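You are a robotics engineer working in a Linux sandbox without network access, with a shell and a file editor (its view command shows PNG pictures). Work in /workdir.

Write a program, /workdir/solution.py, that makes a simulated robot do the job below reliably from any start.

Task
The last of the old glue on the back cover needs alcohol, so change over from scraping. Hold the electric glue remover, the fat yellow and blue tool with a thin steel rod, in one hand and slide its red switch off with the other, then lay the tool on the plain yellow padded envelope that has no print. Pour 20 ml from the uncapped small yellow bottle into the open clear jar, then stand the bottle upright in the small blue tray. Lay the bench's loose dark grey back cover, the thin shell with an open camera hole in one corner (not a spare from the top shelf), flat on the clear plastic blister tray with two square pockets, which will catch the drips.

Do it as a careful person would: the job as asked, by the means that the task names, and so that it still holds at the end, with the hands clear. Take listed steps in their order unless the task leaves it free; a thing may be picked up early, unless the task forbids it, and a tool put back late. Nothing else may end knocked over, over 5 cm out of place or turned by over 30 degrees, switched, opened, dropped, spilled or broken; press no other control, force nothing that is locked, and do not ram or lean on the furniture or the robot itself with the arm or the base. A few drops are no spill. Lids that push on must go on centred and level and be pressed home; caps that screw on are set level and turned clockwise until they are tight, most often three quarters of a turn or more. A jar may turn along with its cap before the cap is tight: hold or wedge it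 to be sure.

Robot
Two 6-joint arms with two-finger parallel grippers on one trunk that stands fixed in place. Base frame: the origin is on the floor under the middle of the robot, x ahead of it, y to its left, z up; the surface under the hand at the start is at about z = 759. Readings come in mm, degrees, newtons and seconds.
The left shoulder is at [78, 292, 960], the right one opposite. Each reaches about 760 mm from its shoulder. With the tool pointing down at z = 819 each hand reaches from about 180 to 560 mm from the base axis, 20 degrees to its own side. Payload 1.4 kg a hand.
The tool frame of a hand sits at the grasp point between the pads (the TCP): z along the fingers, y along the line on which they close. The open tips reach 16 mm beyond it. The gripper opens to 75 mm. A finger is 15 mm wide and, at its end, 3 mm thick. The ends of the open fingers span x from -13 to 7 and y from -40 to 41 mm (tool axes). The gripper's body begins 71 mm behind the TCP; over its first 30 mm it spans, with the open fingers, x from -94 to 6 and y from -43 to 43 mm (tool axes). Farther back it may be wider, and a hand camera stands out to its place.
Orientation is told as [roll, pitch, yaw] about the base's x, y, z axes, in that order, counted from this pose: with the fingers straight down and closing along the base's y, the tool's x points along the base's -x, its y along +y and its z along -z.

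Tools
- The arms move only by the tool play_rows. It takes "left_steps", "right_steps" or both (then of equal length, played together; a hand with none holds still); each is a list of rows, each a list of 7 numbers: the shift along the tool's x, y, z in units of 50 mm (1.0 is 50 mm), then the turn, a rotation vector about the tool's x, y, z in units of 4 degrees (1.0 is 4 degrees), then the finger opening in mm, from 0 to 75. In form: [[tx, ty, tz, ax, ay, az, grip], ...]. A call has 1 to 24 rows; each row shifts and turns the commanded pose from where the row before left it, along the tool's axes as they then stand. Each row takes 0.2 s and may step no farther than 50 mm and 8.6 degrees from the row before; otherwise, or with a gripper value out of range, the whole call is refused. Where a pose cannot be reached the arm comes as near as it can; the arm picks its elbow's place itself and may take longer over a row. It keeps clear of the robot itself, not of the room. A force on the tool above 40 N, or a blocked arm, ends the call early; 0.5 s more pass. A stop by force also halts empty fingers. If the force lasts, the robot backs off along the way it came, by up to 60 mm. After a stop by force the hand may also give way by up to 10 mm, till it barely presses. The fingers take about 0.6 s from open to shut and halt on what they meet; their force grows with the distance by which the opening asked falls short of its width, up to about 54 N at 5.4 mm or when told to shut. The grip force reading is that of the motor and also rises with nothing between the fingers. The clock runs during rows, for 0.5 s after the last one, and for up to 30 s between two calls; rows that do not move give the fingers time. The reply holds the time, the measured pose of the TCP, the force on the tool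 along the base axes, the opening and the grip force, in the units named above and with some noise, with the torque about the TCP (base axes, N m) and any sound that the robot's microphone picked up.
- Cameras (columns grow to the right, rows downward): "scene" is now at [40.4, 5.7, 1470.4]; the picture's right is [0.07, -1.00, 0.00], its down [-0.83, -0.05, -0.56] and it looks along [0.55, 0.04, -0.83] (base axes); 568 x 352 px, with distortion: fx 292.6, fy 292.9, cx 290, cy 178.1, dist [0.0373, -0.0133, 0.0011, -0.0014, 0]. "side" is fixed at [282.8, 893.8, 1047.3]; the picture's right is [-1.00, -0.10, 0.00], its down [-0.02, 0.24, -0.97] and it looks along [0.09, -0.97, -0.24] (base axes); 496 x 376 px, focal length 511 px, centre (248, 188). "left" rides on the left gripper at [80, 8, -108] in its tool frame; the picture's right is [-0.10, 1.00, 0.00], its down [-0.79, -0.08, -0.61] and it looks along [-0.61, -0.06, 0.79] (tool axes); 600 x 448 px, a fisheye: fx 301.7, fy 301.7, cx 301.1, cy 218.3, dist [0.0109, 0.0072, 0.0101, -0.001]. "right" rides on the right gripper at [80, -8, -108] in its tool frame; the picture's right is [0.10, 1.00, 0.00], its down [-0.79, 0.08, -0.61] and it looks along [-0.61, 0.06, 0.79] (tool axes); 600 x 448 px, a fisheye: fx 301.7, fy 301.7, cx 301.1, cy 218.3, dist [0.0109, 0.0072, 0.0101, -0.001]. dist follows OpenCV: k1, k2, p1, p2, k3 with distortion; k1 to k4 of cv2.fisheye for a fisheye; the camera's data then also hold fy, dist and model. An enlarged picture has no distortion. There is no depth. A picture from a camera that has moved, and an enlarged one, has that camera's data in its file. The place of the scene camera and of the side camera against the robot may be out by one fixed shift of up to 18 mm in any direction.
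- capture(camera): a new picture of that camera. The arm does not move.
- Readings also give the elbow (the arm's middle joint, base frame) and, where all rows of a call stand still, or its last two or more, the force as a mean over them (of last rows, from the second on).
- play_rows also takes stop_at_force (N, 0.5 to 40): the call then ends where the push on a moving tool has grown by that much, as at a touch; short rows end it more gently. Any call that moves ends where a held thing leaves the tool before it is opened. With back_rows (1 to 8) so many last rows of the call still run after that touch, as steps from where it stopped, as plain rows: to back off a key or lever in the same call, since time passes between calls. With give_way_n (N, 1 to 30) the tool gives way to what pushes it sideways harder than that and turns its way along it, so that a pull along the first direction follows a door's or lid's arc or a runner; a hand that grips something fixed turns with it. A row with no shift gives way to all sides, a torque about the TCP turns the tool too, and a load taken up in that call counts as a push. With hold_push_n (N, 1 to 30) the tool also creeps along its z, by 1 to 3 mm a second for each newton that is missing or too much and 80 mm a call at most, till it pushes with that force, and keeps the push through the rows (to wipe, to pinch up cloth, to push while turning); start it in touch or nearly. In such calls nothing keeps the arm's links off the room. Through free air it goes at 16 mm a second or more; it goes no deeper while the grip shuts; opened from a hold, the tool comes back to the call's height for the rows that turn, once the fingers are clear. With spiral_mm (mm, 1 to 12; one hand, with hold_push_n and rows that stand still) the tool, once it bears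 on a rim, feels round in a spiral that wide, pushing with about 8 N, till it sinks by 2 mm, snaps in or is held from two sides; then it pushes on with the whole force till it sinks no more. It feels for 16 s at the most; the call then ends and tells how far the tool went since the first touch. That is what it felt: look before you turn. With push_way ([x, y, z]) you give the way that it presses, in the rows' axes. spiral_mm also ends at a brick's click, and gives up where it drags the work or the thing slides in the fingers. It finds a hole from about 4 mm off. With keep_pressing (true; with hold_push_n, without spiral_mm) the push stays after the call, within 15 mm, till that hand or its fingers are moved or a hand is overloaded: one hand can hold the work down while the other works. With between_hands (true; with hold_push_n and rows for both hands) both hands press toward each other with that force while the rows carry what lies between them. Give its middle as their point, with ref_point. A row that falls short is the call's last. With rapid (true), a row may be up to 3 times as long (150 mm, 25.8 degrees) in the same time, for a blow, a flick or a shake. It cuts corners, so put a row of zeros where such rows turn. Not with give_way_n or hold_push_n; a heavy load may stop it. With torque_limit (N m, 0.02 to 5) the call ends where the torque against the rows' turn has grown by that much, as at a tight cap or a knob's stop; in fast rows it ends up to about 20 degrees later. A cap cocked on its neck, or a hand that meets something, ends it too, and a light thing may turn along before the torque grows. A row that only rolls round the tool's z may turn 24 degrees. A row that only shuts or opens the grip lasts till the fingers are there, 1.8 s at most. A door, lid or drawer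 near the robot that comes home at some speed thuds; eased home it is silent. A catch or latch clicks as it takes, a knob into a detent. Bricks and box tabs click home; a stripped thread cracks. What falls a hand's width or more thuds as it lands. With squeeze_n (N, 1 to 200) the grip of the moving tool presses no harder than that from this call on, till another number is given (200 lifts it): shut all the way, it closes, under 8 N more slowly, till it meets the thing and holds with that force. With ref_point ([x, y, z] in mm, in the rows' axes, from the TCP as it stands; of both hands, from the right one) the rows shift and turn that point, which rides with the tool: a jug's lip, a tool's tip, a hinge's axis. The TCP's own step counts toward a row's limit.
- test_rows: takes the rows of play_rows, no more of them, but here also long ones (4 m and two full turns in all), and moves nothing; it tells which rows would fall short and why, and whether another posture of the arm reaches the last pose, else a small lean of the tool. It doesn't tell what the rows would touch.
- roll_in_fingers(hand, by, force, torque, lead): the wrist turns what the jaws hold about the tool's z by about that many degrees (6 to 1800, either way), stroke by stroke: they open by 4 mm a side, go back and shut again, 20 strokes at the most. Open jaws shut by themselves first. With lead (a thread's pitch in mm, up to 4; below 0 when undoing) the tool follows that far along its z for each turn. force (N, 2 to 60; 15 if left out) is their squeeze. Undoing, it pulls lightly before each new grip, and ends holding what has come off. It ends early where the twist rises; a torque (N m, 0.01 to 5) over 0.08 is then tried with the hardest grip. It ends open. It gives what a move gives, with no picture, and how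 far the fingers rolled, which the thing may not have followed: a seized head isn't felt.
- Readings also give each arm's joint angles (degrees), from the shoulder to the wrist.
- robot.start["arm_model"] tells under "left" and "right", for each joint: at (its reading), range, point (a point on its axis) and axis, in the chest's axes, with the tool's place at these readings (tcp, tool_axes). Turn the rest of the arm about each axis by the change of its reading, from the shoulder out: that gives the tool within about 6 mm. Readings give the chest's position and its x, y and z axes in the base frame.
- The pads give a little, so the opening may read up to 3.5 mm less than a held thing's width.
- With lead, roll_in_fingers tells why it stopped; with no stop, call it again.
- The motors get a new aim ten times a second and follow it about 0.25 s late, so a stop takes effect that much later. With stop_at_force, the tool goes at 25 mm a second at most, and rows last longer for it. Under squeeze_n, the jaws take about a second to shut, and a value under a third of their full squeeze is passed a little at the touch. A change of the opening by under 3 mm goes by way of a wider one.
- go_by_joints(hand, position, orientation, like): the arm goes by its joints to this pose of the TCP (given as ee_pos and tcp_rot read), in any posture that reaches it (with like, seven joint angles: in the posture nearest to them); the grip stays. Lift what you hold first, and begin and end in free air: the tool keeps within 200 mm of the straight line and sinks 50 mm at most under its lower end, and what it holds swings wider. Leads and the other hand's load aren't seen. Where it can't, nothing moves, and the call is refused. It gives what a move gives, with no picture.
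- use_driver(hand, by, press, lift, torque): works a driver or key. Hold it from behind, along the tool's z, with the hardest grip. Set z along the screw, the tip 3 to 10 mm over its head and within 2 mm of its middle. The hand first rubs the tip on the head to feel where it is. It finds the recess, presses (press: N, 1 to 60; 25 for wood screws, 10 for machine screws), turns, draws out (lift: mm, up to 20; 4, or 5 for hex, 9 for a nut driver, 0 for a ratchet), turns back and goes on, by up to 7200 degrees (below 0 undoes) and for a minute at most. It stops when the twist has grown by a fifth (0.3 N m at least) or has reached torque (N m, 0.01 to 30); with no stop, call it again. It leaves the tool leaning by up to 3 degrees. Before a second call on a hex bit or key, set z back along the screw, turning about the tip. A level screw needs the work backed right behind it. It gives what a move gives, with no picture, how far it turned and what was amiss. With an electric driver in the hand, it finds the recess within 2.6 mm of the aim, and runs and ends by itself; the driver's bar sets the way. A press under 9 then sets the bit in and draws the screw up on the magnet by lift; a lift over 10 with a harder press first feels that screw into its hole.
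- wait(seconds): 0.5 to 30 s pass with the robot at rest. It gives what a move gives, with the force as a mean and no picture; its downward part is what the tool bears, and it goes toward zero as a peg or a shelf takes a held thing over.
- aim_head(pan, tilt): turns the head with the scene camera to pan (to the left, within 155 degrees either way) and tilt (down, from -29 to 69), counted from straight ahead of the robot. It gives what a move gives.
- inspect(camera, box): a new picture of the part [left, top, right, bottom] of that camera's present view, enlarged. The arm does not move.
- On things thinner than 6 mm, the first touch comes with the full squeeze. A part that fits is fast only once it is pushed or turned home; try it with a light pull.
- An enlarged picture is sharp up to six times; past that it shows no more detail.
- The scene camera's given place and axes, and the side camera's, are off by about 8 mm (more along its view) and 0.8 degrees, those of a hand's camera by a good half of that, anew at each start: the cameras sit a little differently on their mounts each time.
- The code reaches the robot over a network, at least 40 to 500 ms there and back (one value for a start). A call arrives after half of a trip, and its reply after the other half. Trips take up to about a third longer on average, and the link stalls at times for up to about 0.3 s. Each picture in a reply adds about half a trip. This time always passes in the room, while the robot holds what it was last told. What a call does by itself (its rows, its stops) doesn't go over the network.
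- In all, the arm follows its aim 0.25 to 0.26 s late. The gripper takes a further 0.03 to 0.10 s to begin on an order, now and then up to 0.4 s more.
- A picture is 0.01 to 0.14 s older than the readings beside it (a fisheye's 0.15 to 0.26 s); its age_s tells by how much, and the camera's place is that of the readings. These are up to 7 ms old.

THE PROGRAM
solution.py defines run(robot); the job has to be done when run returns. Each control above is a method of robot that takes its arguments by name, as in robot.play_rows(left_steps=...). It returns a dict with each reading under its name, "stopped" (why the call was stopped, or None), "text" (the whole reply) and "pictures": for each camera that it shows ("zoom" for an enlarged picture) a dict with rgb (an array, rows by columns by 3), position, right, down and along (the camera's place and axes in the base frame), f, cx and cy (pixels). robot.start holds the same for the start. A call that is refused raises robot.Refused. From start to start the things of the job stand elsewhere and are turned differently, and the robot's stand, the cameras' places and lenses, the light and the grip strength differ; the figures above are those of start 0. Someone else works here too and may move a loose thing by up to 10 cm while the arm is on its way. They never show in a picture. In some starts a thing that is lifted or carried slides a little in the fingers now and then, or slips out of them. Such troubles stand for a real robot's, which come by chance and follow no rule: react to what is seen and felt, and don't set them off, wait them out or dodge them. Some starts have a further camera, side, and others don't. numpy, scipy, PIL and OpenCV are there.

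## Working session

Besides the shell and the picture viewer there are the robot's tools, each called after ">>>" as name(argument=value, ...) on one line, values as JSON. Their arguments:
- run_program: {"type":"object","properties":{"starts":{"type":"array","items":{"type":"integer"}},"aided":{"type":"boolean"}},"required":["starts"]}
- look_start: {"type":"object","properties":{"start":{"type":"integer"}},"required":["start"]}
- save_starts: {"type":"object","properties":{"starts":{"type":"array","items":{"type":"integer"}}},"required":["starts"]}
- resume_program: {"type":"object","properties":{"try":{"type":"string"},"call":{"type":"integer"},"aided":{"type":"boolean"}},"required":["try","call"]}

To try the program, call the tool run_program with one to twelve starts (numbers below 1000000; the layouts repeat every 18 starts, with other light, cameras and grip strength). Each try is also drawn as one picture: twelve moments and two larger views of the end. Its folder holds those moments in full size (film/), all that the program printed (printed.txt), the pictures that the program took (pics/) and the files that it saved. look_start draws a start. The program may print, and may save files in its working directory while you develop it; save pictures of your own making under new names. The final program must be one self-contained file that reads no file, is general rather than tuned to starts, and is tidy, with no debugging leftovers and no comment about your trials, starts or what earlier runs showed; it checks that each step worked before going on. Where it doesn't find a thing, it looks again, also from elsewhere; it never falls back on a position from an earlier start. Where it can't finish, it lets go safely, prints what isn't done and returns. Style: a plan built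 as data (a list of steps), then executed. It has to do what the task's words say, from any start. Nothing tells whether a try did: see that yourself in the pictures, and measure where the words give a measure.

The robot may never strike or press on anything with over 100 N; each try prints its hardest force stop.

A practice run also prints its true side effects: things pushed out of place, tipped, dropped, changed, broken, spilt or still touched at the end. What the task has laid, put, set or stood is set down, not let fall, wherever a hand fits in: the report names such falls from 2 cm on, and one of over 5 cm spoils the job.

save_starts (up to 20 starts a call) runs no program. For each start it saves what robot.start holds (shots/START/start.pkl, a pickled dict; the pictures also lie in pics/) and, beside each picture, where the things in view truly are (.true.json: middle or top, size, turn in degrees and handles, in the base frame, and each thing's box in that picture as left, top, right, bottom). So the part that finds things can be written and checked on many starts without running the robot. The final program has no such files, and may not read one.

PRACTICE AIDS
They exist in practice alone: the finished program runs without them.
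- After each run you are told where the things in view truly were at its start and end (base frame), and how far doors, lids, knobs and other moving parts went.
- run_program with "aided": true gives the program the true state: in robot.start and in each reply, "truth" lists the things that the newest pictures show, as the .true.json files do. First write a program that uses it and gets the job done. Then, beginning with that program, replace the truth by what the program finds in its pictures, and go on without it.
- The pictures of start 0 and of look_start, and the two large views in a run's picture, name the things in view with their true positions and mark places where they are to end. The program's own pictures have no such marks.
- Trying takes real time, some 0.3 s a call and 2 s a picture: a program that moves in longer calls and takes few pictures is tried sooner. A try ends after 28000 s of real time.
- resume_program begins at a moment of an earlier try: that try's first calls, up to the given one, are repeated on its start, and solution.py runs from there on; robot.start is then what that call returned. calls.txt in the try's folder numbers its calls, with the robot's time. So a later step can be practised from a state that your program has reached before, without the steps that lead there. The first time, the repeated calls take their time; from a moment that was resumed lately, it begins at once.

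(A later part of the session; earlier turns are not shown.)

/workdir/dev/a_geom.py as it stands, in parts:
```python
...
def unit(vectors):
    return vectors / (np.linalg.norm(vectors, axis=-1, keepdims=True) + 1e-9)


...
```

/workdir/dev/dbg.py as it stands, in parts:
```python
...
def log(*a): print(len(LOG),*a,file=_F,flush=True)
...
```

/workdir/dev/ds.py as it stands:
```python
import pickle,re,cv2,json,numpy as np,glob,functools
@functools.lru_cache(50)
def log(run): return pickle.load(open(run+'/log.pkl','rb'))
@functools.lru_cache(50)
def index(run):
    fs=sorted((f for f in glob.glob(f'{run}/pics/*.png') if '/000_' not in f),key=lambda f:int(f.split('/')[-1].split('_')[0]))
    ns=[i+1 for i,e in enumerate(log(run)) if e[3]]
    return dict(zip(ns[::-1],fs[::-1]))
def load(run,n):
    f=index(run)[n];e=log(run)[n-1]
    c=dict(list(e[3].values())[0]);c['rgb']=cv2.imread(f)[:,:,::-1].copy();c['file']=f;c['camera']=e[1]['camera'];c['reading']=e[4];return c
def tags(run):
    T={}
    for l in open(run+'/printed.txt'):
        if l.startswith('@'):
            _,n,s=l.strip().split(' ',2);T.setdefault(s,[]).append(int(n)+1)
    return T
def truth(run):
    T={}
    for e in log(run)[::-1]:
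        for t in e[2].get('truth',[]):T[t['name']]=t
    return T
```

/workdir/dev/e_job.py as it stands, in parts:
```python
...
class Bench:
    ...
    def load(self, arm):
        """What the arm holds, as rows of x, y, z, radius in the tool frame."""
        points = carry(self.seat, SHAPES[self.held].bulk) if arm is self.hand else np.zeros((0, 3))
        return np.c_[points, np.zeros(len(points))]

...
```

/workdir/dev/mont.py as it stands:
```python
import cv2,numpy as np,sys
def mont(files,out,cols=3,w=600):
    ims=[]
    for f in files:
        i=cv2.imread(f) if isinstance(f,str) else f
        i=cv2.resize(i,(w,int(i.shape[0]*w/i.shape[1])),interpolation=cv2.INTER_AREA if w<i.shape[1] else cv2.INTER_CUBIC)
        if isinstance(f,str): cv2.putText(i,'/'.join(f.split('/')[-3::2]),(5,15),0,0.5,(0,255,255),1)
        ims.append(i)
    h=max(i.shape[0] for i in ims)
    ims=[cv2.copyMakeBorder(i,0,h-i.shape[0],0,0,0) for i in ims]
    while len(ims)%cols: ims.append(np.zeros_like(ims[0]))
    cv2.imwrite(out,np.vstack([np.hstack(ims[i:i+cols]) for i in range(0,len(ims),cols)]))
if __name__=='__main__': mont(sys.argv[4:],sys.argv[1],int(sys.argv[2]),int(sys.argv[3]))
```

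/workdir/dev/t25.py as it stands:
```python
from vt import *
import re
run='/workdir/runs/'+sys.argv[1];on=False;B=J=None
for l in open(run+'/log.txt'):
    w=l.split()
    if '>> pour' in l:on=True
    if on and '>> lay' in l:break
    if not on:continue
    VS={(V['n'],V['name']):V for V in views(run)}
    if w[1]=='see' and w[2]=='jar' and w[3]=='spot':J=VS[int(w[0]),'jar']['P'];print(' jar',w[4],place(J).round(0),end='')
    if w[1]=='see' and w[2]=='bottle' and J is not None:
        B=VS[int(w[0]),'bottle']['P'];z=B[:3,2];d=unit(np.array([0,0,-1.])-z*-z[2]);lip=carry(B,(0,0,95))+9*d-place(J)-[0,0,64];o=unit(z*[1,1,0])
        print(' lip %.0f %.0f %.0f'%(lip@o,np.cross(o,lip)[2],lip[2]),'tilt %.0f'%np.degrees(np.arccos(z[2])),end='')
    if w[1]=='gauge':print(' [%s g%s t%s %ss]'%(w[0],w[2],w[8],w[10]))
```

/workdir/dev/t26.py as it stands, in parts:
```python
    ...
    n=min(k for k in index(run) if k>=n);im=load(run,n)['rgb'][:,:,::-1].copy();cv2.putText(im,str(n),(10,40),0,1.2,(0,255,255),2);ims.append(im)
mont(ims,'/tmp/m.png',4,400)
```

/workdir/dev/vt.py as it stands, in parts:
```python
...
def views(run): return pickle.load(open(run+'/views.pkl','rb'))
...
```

```bash
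cd /workdir/dev; cat vt.py; for r in 009_start6 009_start14 009_start18 009_start19 009_start22 009_start9; do echo == $r; python3 t25.py $r | tail -n +4 | cut -c1-110 | awk '{printf "%s\n",$0}' | grep -v '^ \[' | tail -3; done; python3 t25.py 009_start6 | tail -22
```

```text
import sys;sys.path.insert(0,'/workdir/dev')
from ds import *;from mont import mont
import time
for f in('a_geom','b_arm','c_vision','d_shapes'): exec(open(f'/workdir/dev/{f}.py').read())
np.set_printoptions(suppress=True,precision=2,linewidth=200)
NAMES=dict(envelope='wide padded envelope',cover='phone back cover',blister='two-pocket blister tray',tray='screw tray',jar='alcohol jar',bottle='yellow needle bottle',tool='electric glue remover')
RUNS=[f'/workdir/runs/005_start{i}' for i in range(6)]
def campose(c):
    P=np.eye(4);u,_,v=np.linalg.svd(np.array([c['right'],c['down'],c['along']]).T);P[:3,:3]=u@v;P[:3,3]=c['position'];return P
def grey(rgb):
    p=rgb.reshape(-1,3)[::7]/255.;s=1-p.min(1)/(p.max(1)+1e-3);return np.median(p[(s<.3)&(p.max(1)>.25)&(p.max(1)<.7)],0)
def handpose(c,name):
    r=c['reading'];roll,pitch,yaw=r[name+'_tcp_rot'];return shift(*r[name+'_ee_pos'])@turn(z=yaw)@turn(y=pitch)@turn(x=roll)@DOWN
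def view(run,n,hide=True):
    c=load(run,n);g=grey(load(run,tags(run)['fingers '+c['camera']][0])['rgb'])
    v=View(c['rgb']/255.*g.mean()/g,campose(c),c['f'],np.array([c['cx'],c['cy']])-.5);v.hand=handpose(c,c['camera']);v.width=c['reading'][c['camera']+'_gripper_width']
    if hide:
        S=hand_spheres(v.width,1)[:4*len(FINGER),:3]
        for s in(-1,1): v.hide(carry(v.hand,S[S[:,1]*s>0]))
    return v
def tpose(run,k):
    t=truth(run)[NAMES[k]];return shift(*t['centre'][:2],TABLE+(k=='tool'))@turn(z=t['yaw'])
def draw(v,S,P,col=(0,255,0)):
    im=np.ascontiguousarray((v.rgb[:,:,::-1]*255*(.6+.4*v.clear[...,None])).astype(np.uint8))
    for u in v.pixels(S.dots(P,v)[:,:3]): cv2.circle(im,tuple(int(x*8) for x in np.clip(u,-1e3,1e4)),7,col,-1,cv2.LINE_AA,3)
    return im
def rect(v,P,z,hx,hy,k=4):
    g=np.dstack(np.meshgrid(np.arange(-hx,hx,1/k),-np.arange(-hy,hy,1/k)));g=np.dstack([g,np.full(g.shape[:2],z)])
    return v.sample(v.rgb,v.pixels(carry(P,g)))
def grid(im,hx,hy,k=4,st=10):
    im=np.ascontiguousarray((np.clip(im,0,1)[:,:,::-1]*255).astype(np.uint8));o=im.copy()
    for x in range(-(hx//st)*st,hx,st): cv2.line(o,(int((x+hx)*k),0),(int((x+hx)*k),9999),(0,255,0) if x else (0,0,255),1)
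    for y in range(-(hy//st)*st,hy,st): cv2.line(o,(0,int((hy-y)*k)),(9999,int((hy-y)*k)),(0,255,0) if y else (0,0,255),1)
    return cv2.addWeighted(im,.75,o,.25,0)
import pickle,functools
@functools.lru_cache(50)
def views(run): return pickle.load(open(run+'/views.pkl','rb'))
def reload(run,V,limit=None):
    rgb=load(run,V['n'])['rgb']/255.*V['gain'];cl=cv2.imdecode(V['clear'],0).astype(np.float32)/255
    k=cl.shape[1]/rgb.shape[1];f=V['focal']/k;c=(V['centre']+.5)/k-.5
    k=1 if limit is None else min(1,limit/(f/(inv(V['pose'])@V['P'])[2,3]))
    if k<1: rgb=cv2.resize(rgb,None,fx=k,fy=k,interpolation=cv2.INTER_AREA)
    v=View(rgb,V['pose'],f*k,(c+.5)*k-.5);v.clear=cv2.resize(cl,rgb.shape[1::-1],interpolation=cv2.INTER_NEAREST);return v
def sharp(S,v,P):
    s,at,_,_=v.profiles(S.dots(P,v),np.zeros(1));return s.mean()/max(.3,v.sample(v.clear,at).mean())
def optimise(make,p,steps,data,rounds=3,first=1.5):
    """coordinate descent on edge residuals, jointly with the poses"""
    keys=list(steps);Ps=[P for v,P in data]
    for it in range(rounds):
        S=make(p);Ps=[S.fit(v,P,first=first if it==0 else .8) for (v,_),P in zip(data,Ps)]
        def sc(q):
            S=make(q);return np.mean([sharp(S,v,P) for (v,_),P in zip(data,Ps)])
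        for k in keys:
            c=[p[k]+steps[k]*i/(1+it) for i in range(-4,5)];p[k]=c[np.argmax([sc({**p,k:x}) for x in c])]
        print('%.3f'%sc(p),' '.join('%s=%.2f'%kv for kv in p.items()))
    return p,Ps
== 009_start6
 jar 0.96 [380. 164. 763.] lip -5 -0 36 tilt 78 [286 g-0.06 t78.0 458.2s]
 jar 0.96 [380. 165. 763.] lip -6 -1 32 tilt 79 lip -6 -1 32 tilt 79 [290 g-1.94 t79.4 462.1s]
 jar 0.88 [379. 164. 763.] lip -5 0 32 tilt 83 [294 g5.85 t83.0 466.6s]
== 009_start14
 jar 0.96 [519. 223. 757.] lip -3 -1 38 tilt 75 [269 g-1.30 t74.8 490.5s]
 jar 0.95 [519. 222. 757.] lip -6 0 35 tilt 77 [273 g0.04 t77.0 495.6s]
 jar 0.96 [519. 223. 757.] lip -5 -0 32 tilt 82 lip -5 -0 32 tilt 82 [279 g3.32 t82.0 502.6s]
== 009_start18
 jar 0.94 [483. 127. 759.] lip -6 1 36 tilt 78 [171 g0.02 t78.0 299.2s]
 jar 0.96 [483. 127. 758.] lip -5 0 35 tilt 81 [177 g0.00 t80.6 304.7s]
 jar 0.96 [484. 129. 758.] lip -5 -0 31 tilt 83 [182 g1.40 t82.7 308.8s]
== 009_start19
 jar 0.96 [399. 150. 767.] lip -5 -0 34 tilt 80 [274 g0.00 t80.4 454.9s]
 jar 0.96 [398. 150. 768.] lip -5 1 32 tilt 82 [278 g0.17 t82.5 458.8s]
 jar 0.96 [398. 150. 768.] lip -7 -0 30 tilt 85 [282 g4.14 t85.3 462.9s]
== 009_start22
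 jar 0.95 [468. -21. 765.] lip -6 1 38 tilt 75 lip -6 1 38 tilt 75 [185 g0.08 t75.1 344.6s]
 jar 0.94 [469. -21. 766.] lip -4 -1 35 tilt 78 [191 g-0.07 t77.8 350.1s]
 jar 0.96 [467. -21. 765.] lip -5 2 34 tilt 81 lip -5 2 34 tilt 81 [196 g0.97 t80.5 353.6s]
== 009_start9
 jar 0.95 [446.  71. 749.] lip -4 0 33 tilt 80 [253 g0.06 t79.9 438.1s]
 jar 0.94 [447.  70. 749.] lip -5 1 32 tilt 83 [257 g0.16 t82.6 441.0s]
 jar 0.91 [447.  70. 748.] lip -5 0 32 tilt 85 [261 g2.92 t84.6 443.7s]
 jar 0.96 [380. 165. 763.] lip -6 -1 32 tilt 79 lip -6 -1 32 tilt 79 [290 g-1.94 t79.4 462.1s]
 jar 0.88 [379. 164. 763.] lip -5 0 32 tilt 83 [294 g5.85 t83.0 466.6s]
 [296 g8.82 t83.0 469.0s]
 [298 g8.99 t83.0 470.9s]
 [300 g10.11 t84.1 472.4s]
 [302 g12.42 t85.6 474.0s]
 [304 g14.54 t85.7 475.9s]
 [306 g15.83 t85.7 477.8s]
 [308 g15.37 t85.7 479.7s]
 [310 g15.08 t86.5 481.4s]
 [312 g15.76 t87.0 482.9s]
 [314 g15.80 t87.6 484.5s]
 [316 g18.49 t88.1 486.1s]
 [319 g18.08 t75.4 490.9s]
 [322 g18.09 t86.0 494.2s]
 [324 g18.03 t86.5 495.8s]
 [326 g18.07 t86.7 497.3s]
 [328 g18.16 t87.3 498.9s]
 [330 g18.41 t87.7 500.5s]
 [332 g18.71 t88.6 502.2s]
 [334 g20.24 t89.0 503.9s]
 [337 g20.15 t75.6 508.6s]
```

```bash
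cd /workdir/dev; cat > t27.py <<'E'
from vt import *
# gauge pictures with the stream; prints the pour direction as seen by the watcher (picture right, away)
ims=[]
for a in sys.argv[1:]:
    r,ns=a.split(':');run='/workdir/runs/'+r
    for n in map(int,ns.split(',')):
        G=[V for V in views(run) if V['name']=='gauge' and V['n']>=n][0]
        B=[V for V in views(run) if V['name']=='bottle' and V['n']<=G['n']][-1]['P']
        o=unit(B[:3,2]*[1,1,0]);right=unit(G['pose'][:3,0]*[1,1,0]);away=np.cross([0,0,1],right)
        im=load(run,G['n'])['rgb'][:,:,::-1].copy();t='%s %d r%.1f a%.1f'%(r[9:],G['n'],o@right,o@away)
        cv2.putText(im,t,(10,40),0,1.1,(0,255,255),2);ims.append(im)
mont(ims,'/tmp/m.png',4,400)
E
python3 t27.py 009_start6:294,296,302,316 009_start14:279 009_start18:182 009_start19:282 009_start22:196 009_start9:261 && echo ok
```

```text
ok
```

View /tmp/m.png

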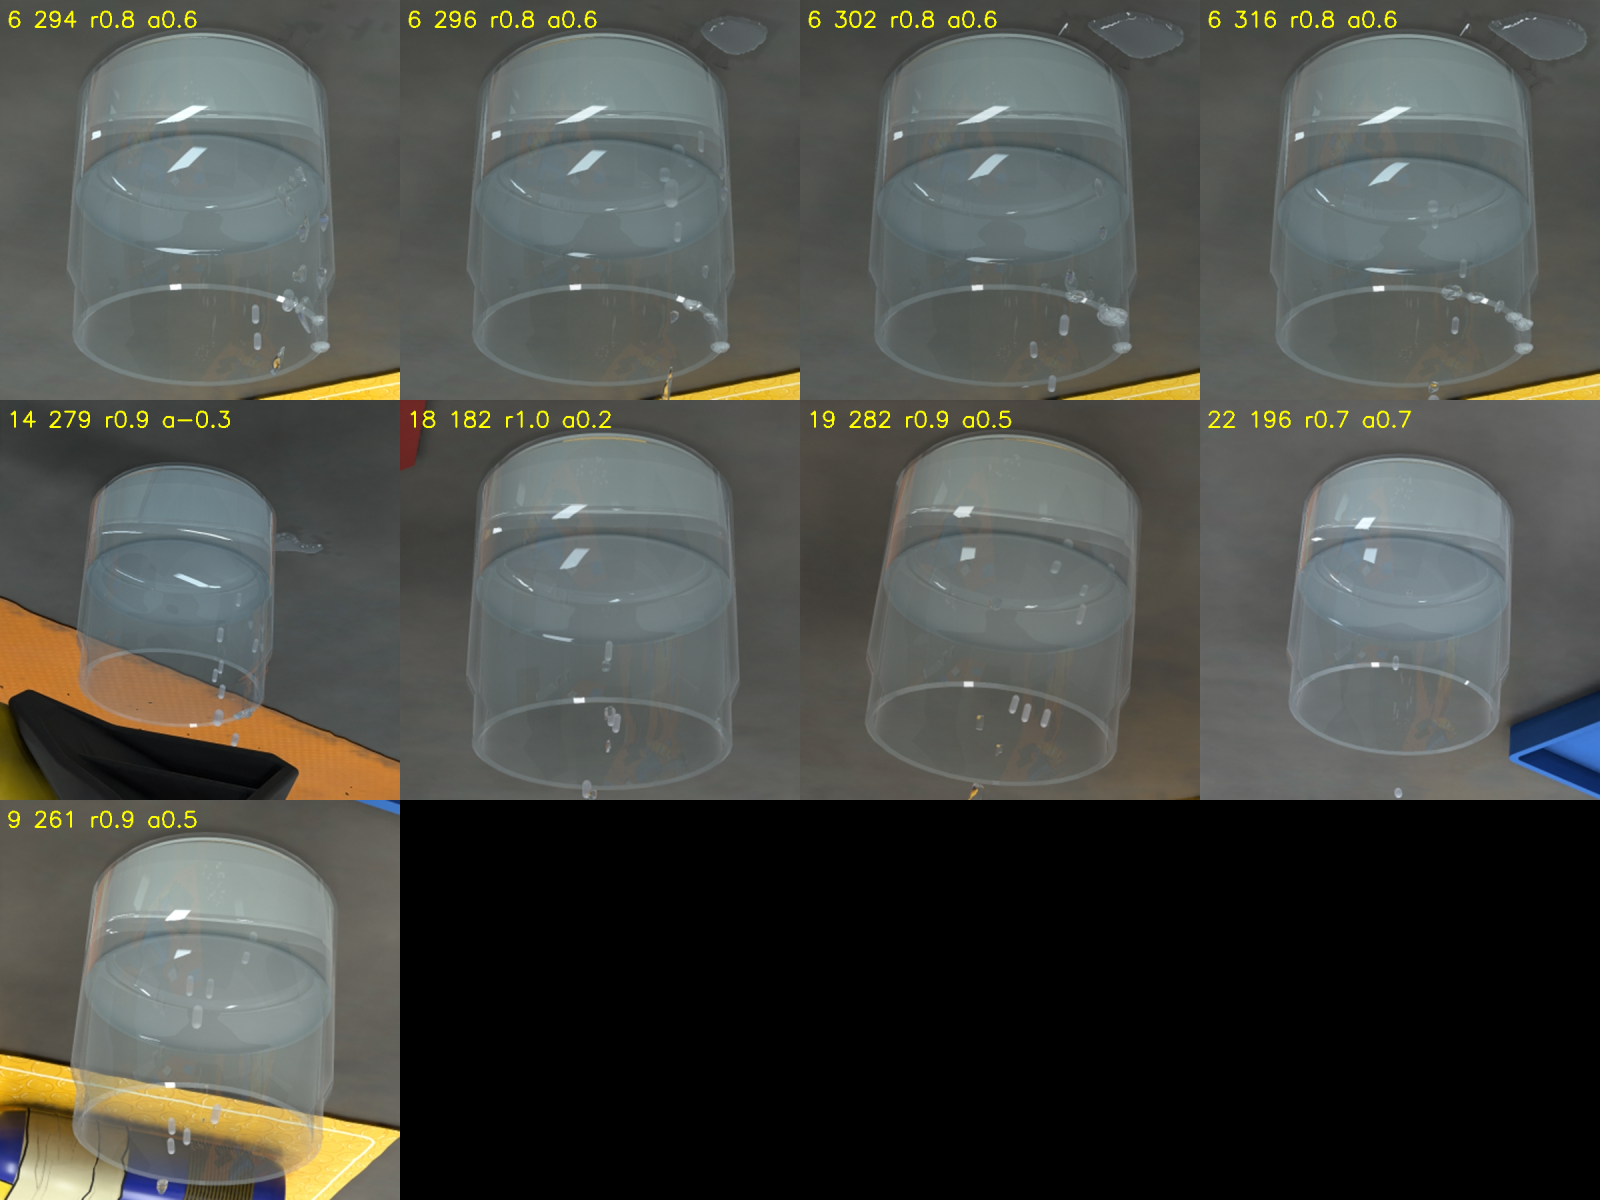

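```bash
cd /workdir/dev; python3 sm.py 009_start9 009_start22 | cut -c1-420; grep -n "!!" ../runs/009_start9/log.txt | head -3; awk '$1>=22 && $1<=50' ../runs/009_start9/log.txt | cut -c1-170 | tail -32
```

```text
009_start22  S.961.911.94.96.65.81
  13 TAKE too:sp.99@11.99@8.97@6 too:ch.84 !!check_hold Trouble('the tool is not in the hand') !!take Trouble('the tool is not in the hand')
  30 TAKE too:sp.98@9.98@7.97@7 too:ch.84.82
  52 SWITCH_OFF too:ch.75 too:se.74 <swi F> too:se.73 <swi F> <low -2.1> too:se.59 <swi F> too:se.57 <swi F> too:se.53 <swi F> too:se.50 <swi F> too:se.46 <swi T> too:se.74 <swi T> too:se.73 <swi T>
  92 LAY env:sp.90@0 too:ch.78 env:sp.90@2 too:ch.78 env:sp.90@2 <low 0.1> too:sp.97@10 env:sp.88@2
  116 TAKE bot:sp.95@-2.86@-1.83@0 bot:ch.74.72
  138 POUR jar:sp.79 bot:ch.74 jar:wa.95 bot:ch.74 jar:sp.99 bot:ch.72 jar:sp.88 bot:ch.73 jar:sp.90 bot:ch.75 jar:sp.91 bot:ch.73 jar:sp.90 bot:ch.73 jar:sp.92 bot:ch.73 jar:sp.94 bot:ch.72 jar:sp.95 bot:ch.73 jar:sp.94 bot:ch.75 jar:sp.96 bot:ch.66 g2 4 7 10 10 11 13 14 14 15 17 17 18 19 18 18 18 18 18 18 20 19
  245 LAY tra:sp1@-1 bot:ch.76 tra:sp.99@-2 bot:ch.77 tra:sp.76@-2 <low -12.7> bot:sp.83@-2 tra:sp1@-2
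  278 TAKE cov:sp1@01@-11@-2 <low 0.3> cov:ch.92.88
  301 LAY bli:sp.95@4 cov:ch.92 bli:sp.97@4 cov:ch.88 bli:sp.52@2 <low -4.3> cov:sp.97@5 bli:sp.82@2
009_start9  S.871.911.96.95.68.89
  13 TAKE too:sp.98@-0.99@-4.92@0 too:ch.69 !!check_hold Trouble('the tool is not in the hand') !!take Trouble('the tool is not in the hand')
  37 TAKE too:sp.46@13.94@1.99@1.85@-1 too:ch.40.35
  59 SWITCH_OFF too:ch.15 too:se.75 <swi F> too:se.71 <swi F> <low -1.5> too:se.56 <swi F> too:se.50 <swi F> too:se.42 <swi F> too:se.41 <swi F> too:se.39 !!switch_off Trouble('the glue remover is not to be 
  87 SWITCH_OFF too:ch.17 too:se.74 <swi F> too:se.73 <swi F> <low -2.7> too:se.63 <swi F> too:se.63 <swi F> too:se.58 <swi F> too:se.53 <swi F> too:se.49 <swi F> too:se.51 <swi F> too:se.49 <swi T> too:se.75 <swi T> too:se.76 <swi T>
  138 LAY env:sp.88@-10 too:ch.25 env:sp.92@-7 too:ch.27 env:sp.91@-7 <low -2.0> too:sp.97@-0 env:sp.88@-7
  164 TAKE bot:sp.96@-171@-12.86@-8 !!take Trouble('the fingers did not get round the bo
  180 TAKE bot:sp.95@-8.94@-13.83@-12 bot:ch.76.76
  199 POUR jar:sp.89 bot:ch.77 jar:wa.85 bot:ch.77 jar:sp.99 bot:ch.77 jar:sp.94 bot:ch.77 jar:sp.93 bot:ch.78 jar:sp.92 bot:ch.77 jar:sp.92 bot:ch.78 jar:sp.91 bot:ch.78 jar:sp.90 bot:ch.79 jar:sp.91 bot:ch.78 jar:sp.92 bot:ch.78 jar:sp.95 bot:ch.78 jar:sp.94 bot:ch.78 jar:sp.91 bot:ch.77 g3 5 7 8 8 12 14 15 14 14 17 19 18 18 18 18 18 18 18 19 19
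  306 LAY tra:sp.98@-21 bot:ch.78 tra:sp.98@-15 bot:ch.77 tra:sp.69@-8 <low 14.6> !!lay Trouble('the bottle did not come to rest on th
  321 LAY tra:sp.98@-19 bot:ch.77 tra:sp.98@-14 bot:ch.77 tra:sp.70@-6 <low 13.9> !!lay Trouble('the bottle did not come to rest on th
  337 LAY tra:sp.98@-20 bot:ch.77 tra:sp.98@-15 bot:ch.77 tra:sp.80@-8 <low 14.6> !!lay Trouble('the bottle did not come to rest on th
  352 LAY tra:sp.98@-20 bot:ch.77 tra:sp.98@-16 bot:ch.77 tra:sp.81@-8 <low 14.1> !!lay Trouble('the bottle did not come to rest on th
  367 LAY tra:sp.98@-20 bot:ch.77 tra:sp1@-17 bot:ch.77 tra:sp.81@-8 <low 14.5> !!lay Trouble('the bottle did not come to rest on th <low 4.8>
  400 TAKE cov:sp1@-11@-21@-2 <low 2.0> cov:ch11
  421 LAY bli:sp.83@-2 cov:ch.99 bli:sp.81@-0 cov:ch1 bli:sp.21@-7 <low -3.6> cov:sp.98@5 bli:sp.56@3.56@0
47:37 !! check_hold Trouble('the tool is not in the hand')
48:37 !! take Trouble('the tool is not in the hand')
140:87 !! switch_off Trouble('the glue remover is not to be seen in the other hand')
37 !! take Trouble('the tool is not in the hand')
37 >> take ['tool', 'envelope'] cpu 75 wall 276
37 >> park ['right'] cpu 75 wall 276
37 >> look ['left', 'tool', ''] cpu 75 wall 276
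38    mv l travel 4 at [631.7 129.9 889.4] lag [ -2.5  -0.4 -19.6] [ 0.8  1.9 -0.3] F [12.1, -2.6, 1.1] w 60.0 0.2 t 77.0
39 see tool spot 0.35 [711.5  74.2 759.3] tilt [-0.8 -2.1] yaw -47.4 ('d', [18.1, -5.2, 0.3])
39 see tool65 spot 0.38 [736.9  62.2 763.5] tilt [-2.1  0.1] yaw -44.1 ('d', [43.5, -17.2, 4.5])
39 see tool-65 spot 0.15 [735.4  43.5 750.8] tilt [-0.1 -0.3] yaw -46.0 ('d', [42.0, -35.9, -8.2])
39 see tool115 spot 0.46 [727.1  72.3 771.6] tilt [ 1.7 -0.3] yaw -41.9 ('d', [33.7, -7.1, 12.6])
39 see tool-115 spot 0.12 [736.9  34.5 748.9] tilt [ 0.9 -1.2] yaw -55.9 ('d', [43.5, -44.9, -10.1])
39 see tool180 spot 0.25 [700.4  92.2 770.3] tilt [-0.   0.8] yaw 138.1 ('d', [7.1, 12.8, 11.3])
40 see tool spot 0.94 [679.3  88.9 760.4] tilt [-0.8 -0.3] yaw -45.6 ('d', [-14.1, 9.5, 1.4])
40 see tool65 spot 0.53 [663.4 101.1 764.1] tilt [3.4 0.1] yaw -47.3 ('d', [-29.9, 21.7, 5.1])
40 see tool-65 spot 0.38 [676.1  88.4 751.4] tilt [-0.5 -0.7] yaw -45.9 ('d', [-17.3, 9.0, -7.6])
40 see tool115 spot 0.50 [687.8  88.1 748.2] tilt [0.6 4.9] yaw -46.0 ('d', [-5.6, 8.7, -10.8])
40 see tool-115 spot 0.33 [664.5  99.7 763.1] tilt [3.4 1.4] yaw -47.4 ('d', [-28.9, 20.3, 4.1])
40 see tool180 spot 0.42 [678.4  89.9 761.3] tilt [-0.  -0.1] yaw -45.5 ('d', [-14.9, 10.5, 2.3])
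41    mv l settle 2 at [655.3 116.7 866.3] lag [-4.2  5.3 -7.6] [0.7 1.8 0.6] F [-11.8, 2.8, -0.7] w 60.0 0.0 t 138.2
42    mv l settle 1 at [660.2 109.  853.5] lag [-3.3  4.5 -6.1] [0.3 1.3 0.3] F [8.9, -2.1, 0.8] w 60.0 0.0 t 139.1
43    mv l settle 1 at [659.6 107.5 852.4] lag [-3.5  3.1 -4.5] [ 0.2  1.  -0.1] F [-3.0, 0.9, 0.2] w 60.0 0.1 t 139.9
44 see tool spot 0.99 [677.9  90.8 759.7] tilt [-0.5 -0.7] yaw -45.1 ('d', [-1.4, 1.9, -0.7])
44 see tool65 spot 0.51 [678.9  94.  750.2] tilt [-0.3 -0.5] yaw -45.1 ('d', [-0.4, 5.0, -10.2])
44 see tool-65 spot 0.23 [661.9 110.3 767.6] tilt [ 0.3 -2.1] yaw -46.5 ('d', [-17.5, 21.4, 7.1])
44 see tool115 spot 0.45 [687.7  86.9 745.7] tilt [1.  0.9] yaw -45.6 ('d', [8.4, -2.1, -14.7])
44 see tool-115 spot 0.30 [678.8  94.3 750.4] tilt [-0.5 -0.7] yaw -45.1 ('d', [-0.6, 5.4, -10.0])
44 see tool180 spot 0.42 [677.8  90.7 759.8] tilt [ 0.1 -0.1] yaw -45.1 ('d', [-1.5, 1.8, -0.6])
45    mv l settle 2 at [658.4 109.5 815.8] lag [-3.4  2.3 -0.9] [ 0.3  0.7 -0.5] F [0.1, -0.2, 2.0] w 60.0 0.2 t 152.1
46    mv l settle 1 at [656.  111.  804.5] lag [-5.6  2.7 -4.9] [ 0.5  1.4 -0.6] F [-1.7, 0.1, 1.0] w 60.0 0.0 t 152.9
47    mv l settle 1 at [658.  110.4 804.3] lag [-5.6  2.4 -8. ] [ 0.5  1.5 -0.5] F [3.3, -0.2, 1.3] w 60.0 0.0 t 153.7
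48    mv l settle 1 at [658.3 110.8 804.4] lag [ -5.4   2.6 -11. ] [ 0.6  1.6 -0.3] F [0.3, -0.3, -0.8] w 60.0 0.2 t 154.5
49    mv l settle 1 at [657.9 110.2 804.3] lag [ -5.7   2.2 -14.1] [ 0.6  1.8 -0.3] F [-0.5, 0.0, -0.1] w 60.0 0.1 t 155.3
50    mv l settle 1 at [657.2 111.6 803.4] lag [ -6.7   3.2 -18.1] [ 0.8  2.3 -0.1] F [-9.1, 2.0, -0.4] w 60.0 0.1 t 156.1
```

```bash
cd /workdir/dev; awk '$1>=19 && $1<=37' ../runs/009_start9/log.txt | cut -c1-150; echo; awk '$1>=21 && $1<=30' ../runs/009_start22/log.txt | grep -v "tool[-0-9]" | cut -c1-150; ls ../runs/009_start9/v0[2-6]*_tool.jpg ../runs/009_start22/v0[1-5]*_tool.jpg | xargs -n1 basename | tr '\n' ' '
```

```text
19    mv l settle 1 at [655.5  97.7 845. ] lag [0. 0. 0.] [ 0. -0.  0.] F [0.2, 1.6, 0.1] w 59.9 0.0 t 52.8
20 see tool spot 0.99 [676.7  81.5 755. ] tilt [0.6 0.3] yaw -41.7 ('d', [-2.8, 2.7, -5.9])
21    mv l settle 2 at [653.9  99.2 805.4] lag [-2.7 -1.1 -2. ] [ 0.2  0.5 -0.3] F [2.7, -0.6, -1.7] w 59.9 0.1 t 56.1
22    mv l settle 1 at [658.   98.7 806.9] lag [-1.1 -2.9  1.5] [ 0.2 -0.1 -0.5] F [0.5, -0.3, 0.7] w 59.9 0.0 t 56.9
23    mv l settle 1 at [656.8  99.5 803.3] lag [-1.1 -3.8  1.3] [-0.1 -0.4 -0.7] F [4.7, -1.4, -0.5] w 59.9 0.1 t 57.6
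24 see tool spot 0.92 [686.2  82.6 759.5] tilt [-0.5  1. ] yaw -41.3 ('d', [8.6, 0.6, 4.3])
25    mv l settle 1 at [663.4 101.3 803.1] lag [-1.7 -4.   3.1] [ 0.4 -0.  -0.6] F [3.0, -1.4, 0.3] w 59.9 0.0 t 60.5
26    mv l settle 1 at [665.2 101.4 798.6] lag [-1.2 -4.4  0.5] [ 0.1 -0.3 -0.6] F [5.5, -2.5, -2.5] w 59.9 0.0 t 61.3
27    mv l settle 1 at [666.4 101.3 804.3] lag [ 0.4 -4.8  4.1] [-0.1 -0.5 -0.6] F [4.5, -1.6, 0.9] w 59.9 0.0 t 62.1
28    mv l settle 1 at [664.3 102.3 799.1] lag [-0.3 -4.2  1.8] [-0.2 -0.4 -0.5] F [11.1, -2.7, -1.4] w 59.9 0.0 t 63.2
29    mv l settle 1 at [663.8 102.1 798. ] lag [-1.2 -4.  -1. ] [-0.2 -0.1 -0.5] F [-0.5, -0.2, -1.3] w 59.9 0.1 t 63.9
30    mv l settle 1 at [665.2 101.5 802.2] lag [-0.7 -4.3  0.5] [-0.3 -0.1 -0.4] F [5.1, -1.1, 0.3] w 59.9 0.1 t 64.7
31    mv l settle 3 at [666.9 101.3 793.4] lag [ 1.3 -4.7 12.6] [-0.6 -0.7 -0.4] F [-6.5, 1.2, 0.8] w 59.9 0.1 t 65.9
32    mv l settle 2 at [665.8 101.9 778.8] lag [ 2.1 -4.6 11. ] [-0.7 -0.9 -0.4] F [-4.4, 0.9, 1.5] w 59.9 0.1 t 66.9
33    mv l grip 3 at [665.7 101.5 779. ] lag [ 2.  -5.  11.2] [-0.6 -1.  -0.4] F [0.6, -0.4, 1.1] w 34.5 57.0 t 68.3
34    mv l take 5 at [662.2 103.1 781.4] lag [ -1.5  -3.4 -11.4] [-0.2  0.5 -0.4] F [0.8, -0.1, -2.3] w 34.5 57.1 t 69.9
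34 >> check_hold [] cpu 72 wall 263
35 see tool check_hold 0.66 [682.9  83.7 759.2] tilt [2.  0.8] yaw -42.5 
35 see tool check_hold 0.69 [686.6  80.6 758.3] tilt [1.4 0.4] yaw -40.9 ('d', [4.9, -4.1, -2.6])
35    grip [-33.5   0.6  22.6] z [ 36.6   0.3 -44.1] y [ 0.5 57.3  0.7]
36    mv l take 4 at [667.8 102.1 846.3] lag [0. 0. 0.] [0. 0. 0.] F [-3.3, 0.7, 3.7] w 0.0 42.0 t 73.9
36 >> check_hold [] cpu 75 wall 274
37    mv l grip 3 at [656.9 104.8 814.9] lag [-10.9   2.7 -31.4] [ 1.1  3.9 -0.1] F [2.2, 0.0, -3.0] w 74.9 0.0 t 75.5
37 !! check_hold Trouble('the tool is not in the hand')
37 !! take Trouble('the tool is not in the hand')
37 >> take ['tool', 'envelope'] cpu 75 wall 276
37 >> park ['right'] cpu 75 wall 276
37 >> look ['left', 'tool', ''] cpu 75 wall 276

21 see tool spot 0.97 [632.3 177.7 764.9] tilt [-0.   0.1] yaw -37.7 ('d', [-0.5, 0.0, -2.3])
22    mv l settle 1 at [610.8 194.4 808.7] lag [2.9 0.1 8.6] [-0.4 -0.7 -0.3] F [2.6, 0.6, 2.1] w 60.1 0.0 t 60.1
23    mv l settle 1 at [610.2 195.2 805.5] lag [2.8 0.4 7.1] [-0.1 -0.7  0.1] F [1.3, 0.3, 2.4] w 60.1 0.0 t 61.0
24    mv l settle 3 at [608.1 195.3 785.8] lag [0.7 0.8 5.9] [ 0.1 -0.2  0.1] F [0.5, 0.7, 1.4] w 60.1 0.0 t 62.4
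25    mv l settle 1 at [610.  195.2 784.9] lag [0.8 1.  5.9] [ 0.2 -0.2  0.2] F [-0.7, 0.3, 1.6] w 60.1 0.0 t 63.3
26    mv l grip 3 at [611.  194.7 784.6] lag [1.8 0.5 5.6] [ 0.1 -0.6  0.1] F [-0.2, 0.3, 1.5] w 34.7 50.1 t 64.8
27    mv l take 5 at [603.  195.7 788. ] lag [ -6.2   1.5 -16. ] [0.4 1.5 0.1] F [-0.5, 0.7, -3.4] w 34.7 49.7 t 66.4
27 >> check_hold [] cpu 73 wall 254
28 see tool check_hold 0.84 [625.  178.5 767.3] tilt [1.7 0.4] yaw -38.2 
28    grip [-28.4  -0.5  20.1] z [ 32.5   0.7 -47.2] y [-0.5 57.3  0.5]
29    mv l take 4 at [606.4 195.1 844. ] lag [ -2.8   0.9 -10. ] [0.3 0.8 0.1] F [0.5, 1.0, -1.4] w 0.0 35.7 t 68.5
29 >> check_hold [] cpu 73 wall 260
30    mv l grip 3 at [606.4 194.8 845. ] lag [-2.8  0.6 -9. ] [0.3 0.8 0. ] F [-1.8, 0.3, -2.3] w 75.2 0.1 t 70.2
30 !! check_hold Trouble('the tool is not in the hand')
30 !! take Trouble('the tool is not in the hand')
30 >> take ['tool', 'envelope'] cpu 73 wall 262
30 >> park ['right'] cpu 73 wall 262
30 >> look ['left', 'tool', ''] cpu 73 wall 262
v013_tool.jpg v015_tool.jpg v018_tool.jpg v021_tool.jpg v028_tool.jpg v032_tool.jpg v035_tool.jpg v038_tool.jpg v050_tool.jpg v052_tool.jpg v054_tool.jpg v059_tool.jpg v020_tool.jpg v024_tool.jpg v035_tool.jpg v039_tool.jpg v040_tool.jpg v044_tool.jpg v051_tool.jpg v057_tool.jpg v059_tool.jpg v061_tool.jpg v067_tool.jpg 
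```

```bash
cd /workdir/runs/009_start22; ls | grep -v '^v[0-9]'; cat printed.txt; grep -n "^29\|^ *29" calls.txt; python3 - <<'E'
import pickle
for r,n in(('009_start22',29),('009_start9',36)):
    L=pickle.load(open('/workdir/runs/%s/log.pkl'%r,'rb'));print(L[n-1][2]['text'][:900]);print(L[n-1][2]['stopped'])
E
cd /workdir/dev; python3 mont.py /tmp/m.png 4 400 ../runs/009_start22/v021_tool.jpg ../runs/009_start22/v028_tool.jpg ../runs/009_start22/v032_tool.jpg ../runs/009_start22/v050_tool.jpg ../runs/009_start9/v024_tool.jpg ../runs/009_start9/v035_tool.jpg ../runs/009_start9/v051_tool.jpg ../runs/009_start9/v059_tool.jpg
```

```text
calls.txt
film
film.png
log.pkl
log.txt
pics
printed.txt
solution.py
views.pkl
30 take the tool is not in the hand
ml 19.3 calls 332
29:29 68.5 s play_rows
290:290 477.7 s play_rows
291:291 478.6 s play_rows
292:292 479.5 s play_rows
293:293 480.4 s play_rows
294:294 481.2 s play_rows
295:295 482.1 s play_rows
296:296 483.1 s play_rows
297:297 484.6 s play_rows
298:298 486.3 s play_rows
299:299 486.4 s inspect
t: 68.5
left_ee_pos: [606.4, 195.1, 844.0]
left_tcp_rot: [0.2, -36.0, -37.8]
left_contact_force: [0.5, 1.0, -1.4]
left_moment: [-0.03, -0.07, 0.01]
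left_gripper_width: 0.0
left_finger_force: 35.7
left_joint angles: [7.7, 48.8, 0.0, 70.4, 28.5, 73.1, -25.1]
left_elbow: [278.1, 271.5, 1130.6]
right_ee_pos: [262.5, -471.2, 983.1]
right_tcp_rot: [-0.1, -0.1, -10.2]
right_contact_force: [0.2, -0.7, -0.2]
right_moment: [-0.02, -0.03, -0.04]
right_gripper_width: 75.2
right_finger_force: 0.0
right_joint angles: [-36.1, 6.8, 0.0, 96.6, 76.4, 90.0, -25.8]
right_elbow: [101.6, -330.0, 1220.8]
left joints allow a turn about the tool's z of: [90.0, -140.0]
chest position: [-0.2, -0.2, 960.1]
chest axes: [[1.0, 0.0, 0.0], [0.0, 1.0, 0.0], [0.0, 0.0, 1.0]]
head pan, tilt: [-0.1, 58.0]
None
t: 73.9
left_ee_pos: [667.8, 102.1, 846.3]
left_tcp_rot: [-0.8, -40.8, -40.7]
left_contact_force: [-3.3, 0.7, 3.7]
left_moment: [0.02, -0.07, 0.05]
left_gripper_width: 0.0
left_finger_force: 42.0
left_joint angles: [14.9, 77.8, 0.0, 16.1, 48.6, 72.7, -20.2]
left_elbow: [325.1, 231.6, 1012.9]
left hand out of reach, approached as far as the arm can: row 4 (row 4: the arm is stretched; short by 13.0 mm and 0.0 degrees)
right_ee_pos: [259.3, -471.0, 986.4]
right_tcp_rot: [-0.3, -0.1, -10.2]
right_contact_force: [-0.3, 0.8, 0.5]
right_moment: [-0.01, 0.02, 0.0]
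right_gripper_width: 75.0
right_finger_force: 0.0
right_joint angles: [-36.3, 6.2, 0.0, 96.6, 77.0, 90.2, -26.1]
right_elbow: [99.3, -328.3, 1222.2]
left joints allow a turn about the tool's z of: [10.0, 0.0]
chest position: [0.1, -0.0, 960.0]
chest axes: [[1.0, 0.0, 0.0], [0.0, 1.0, 0.0], [0.0, 0.0, 1.0]]
head pan, tilt: [-0.1, 57.9]
None
```

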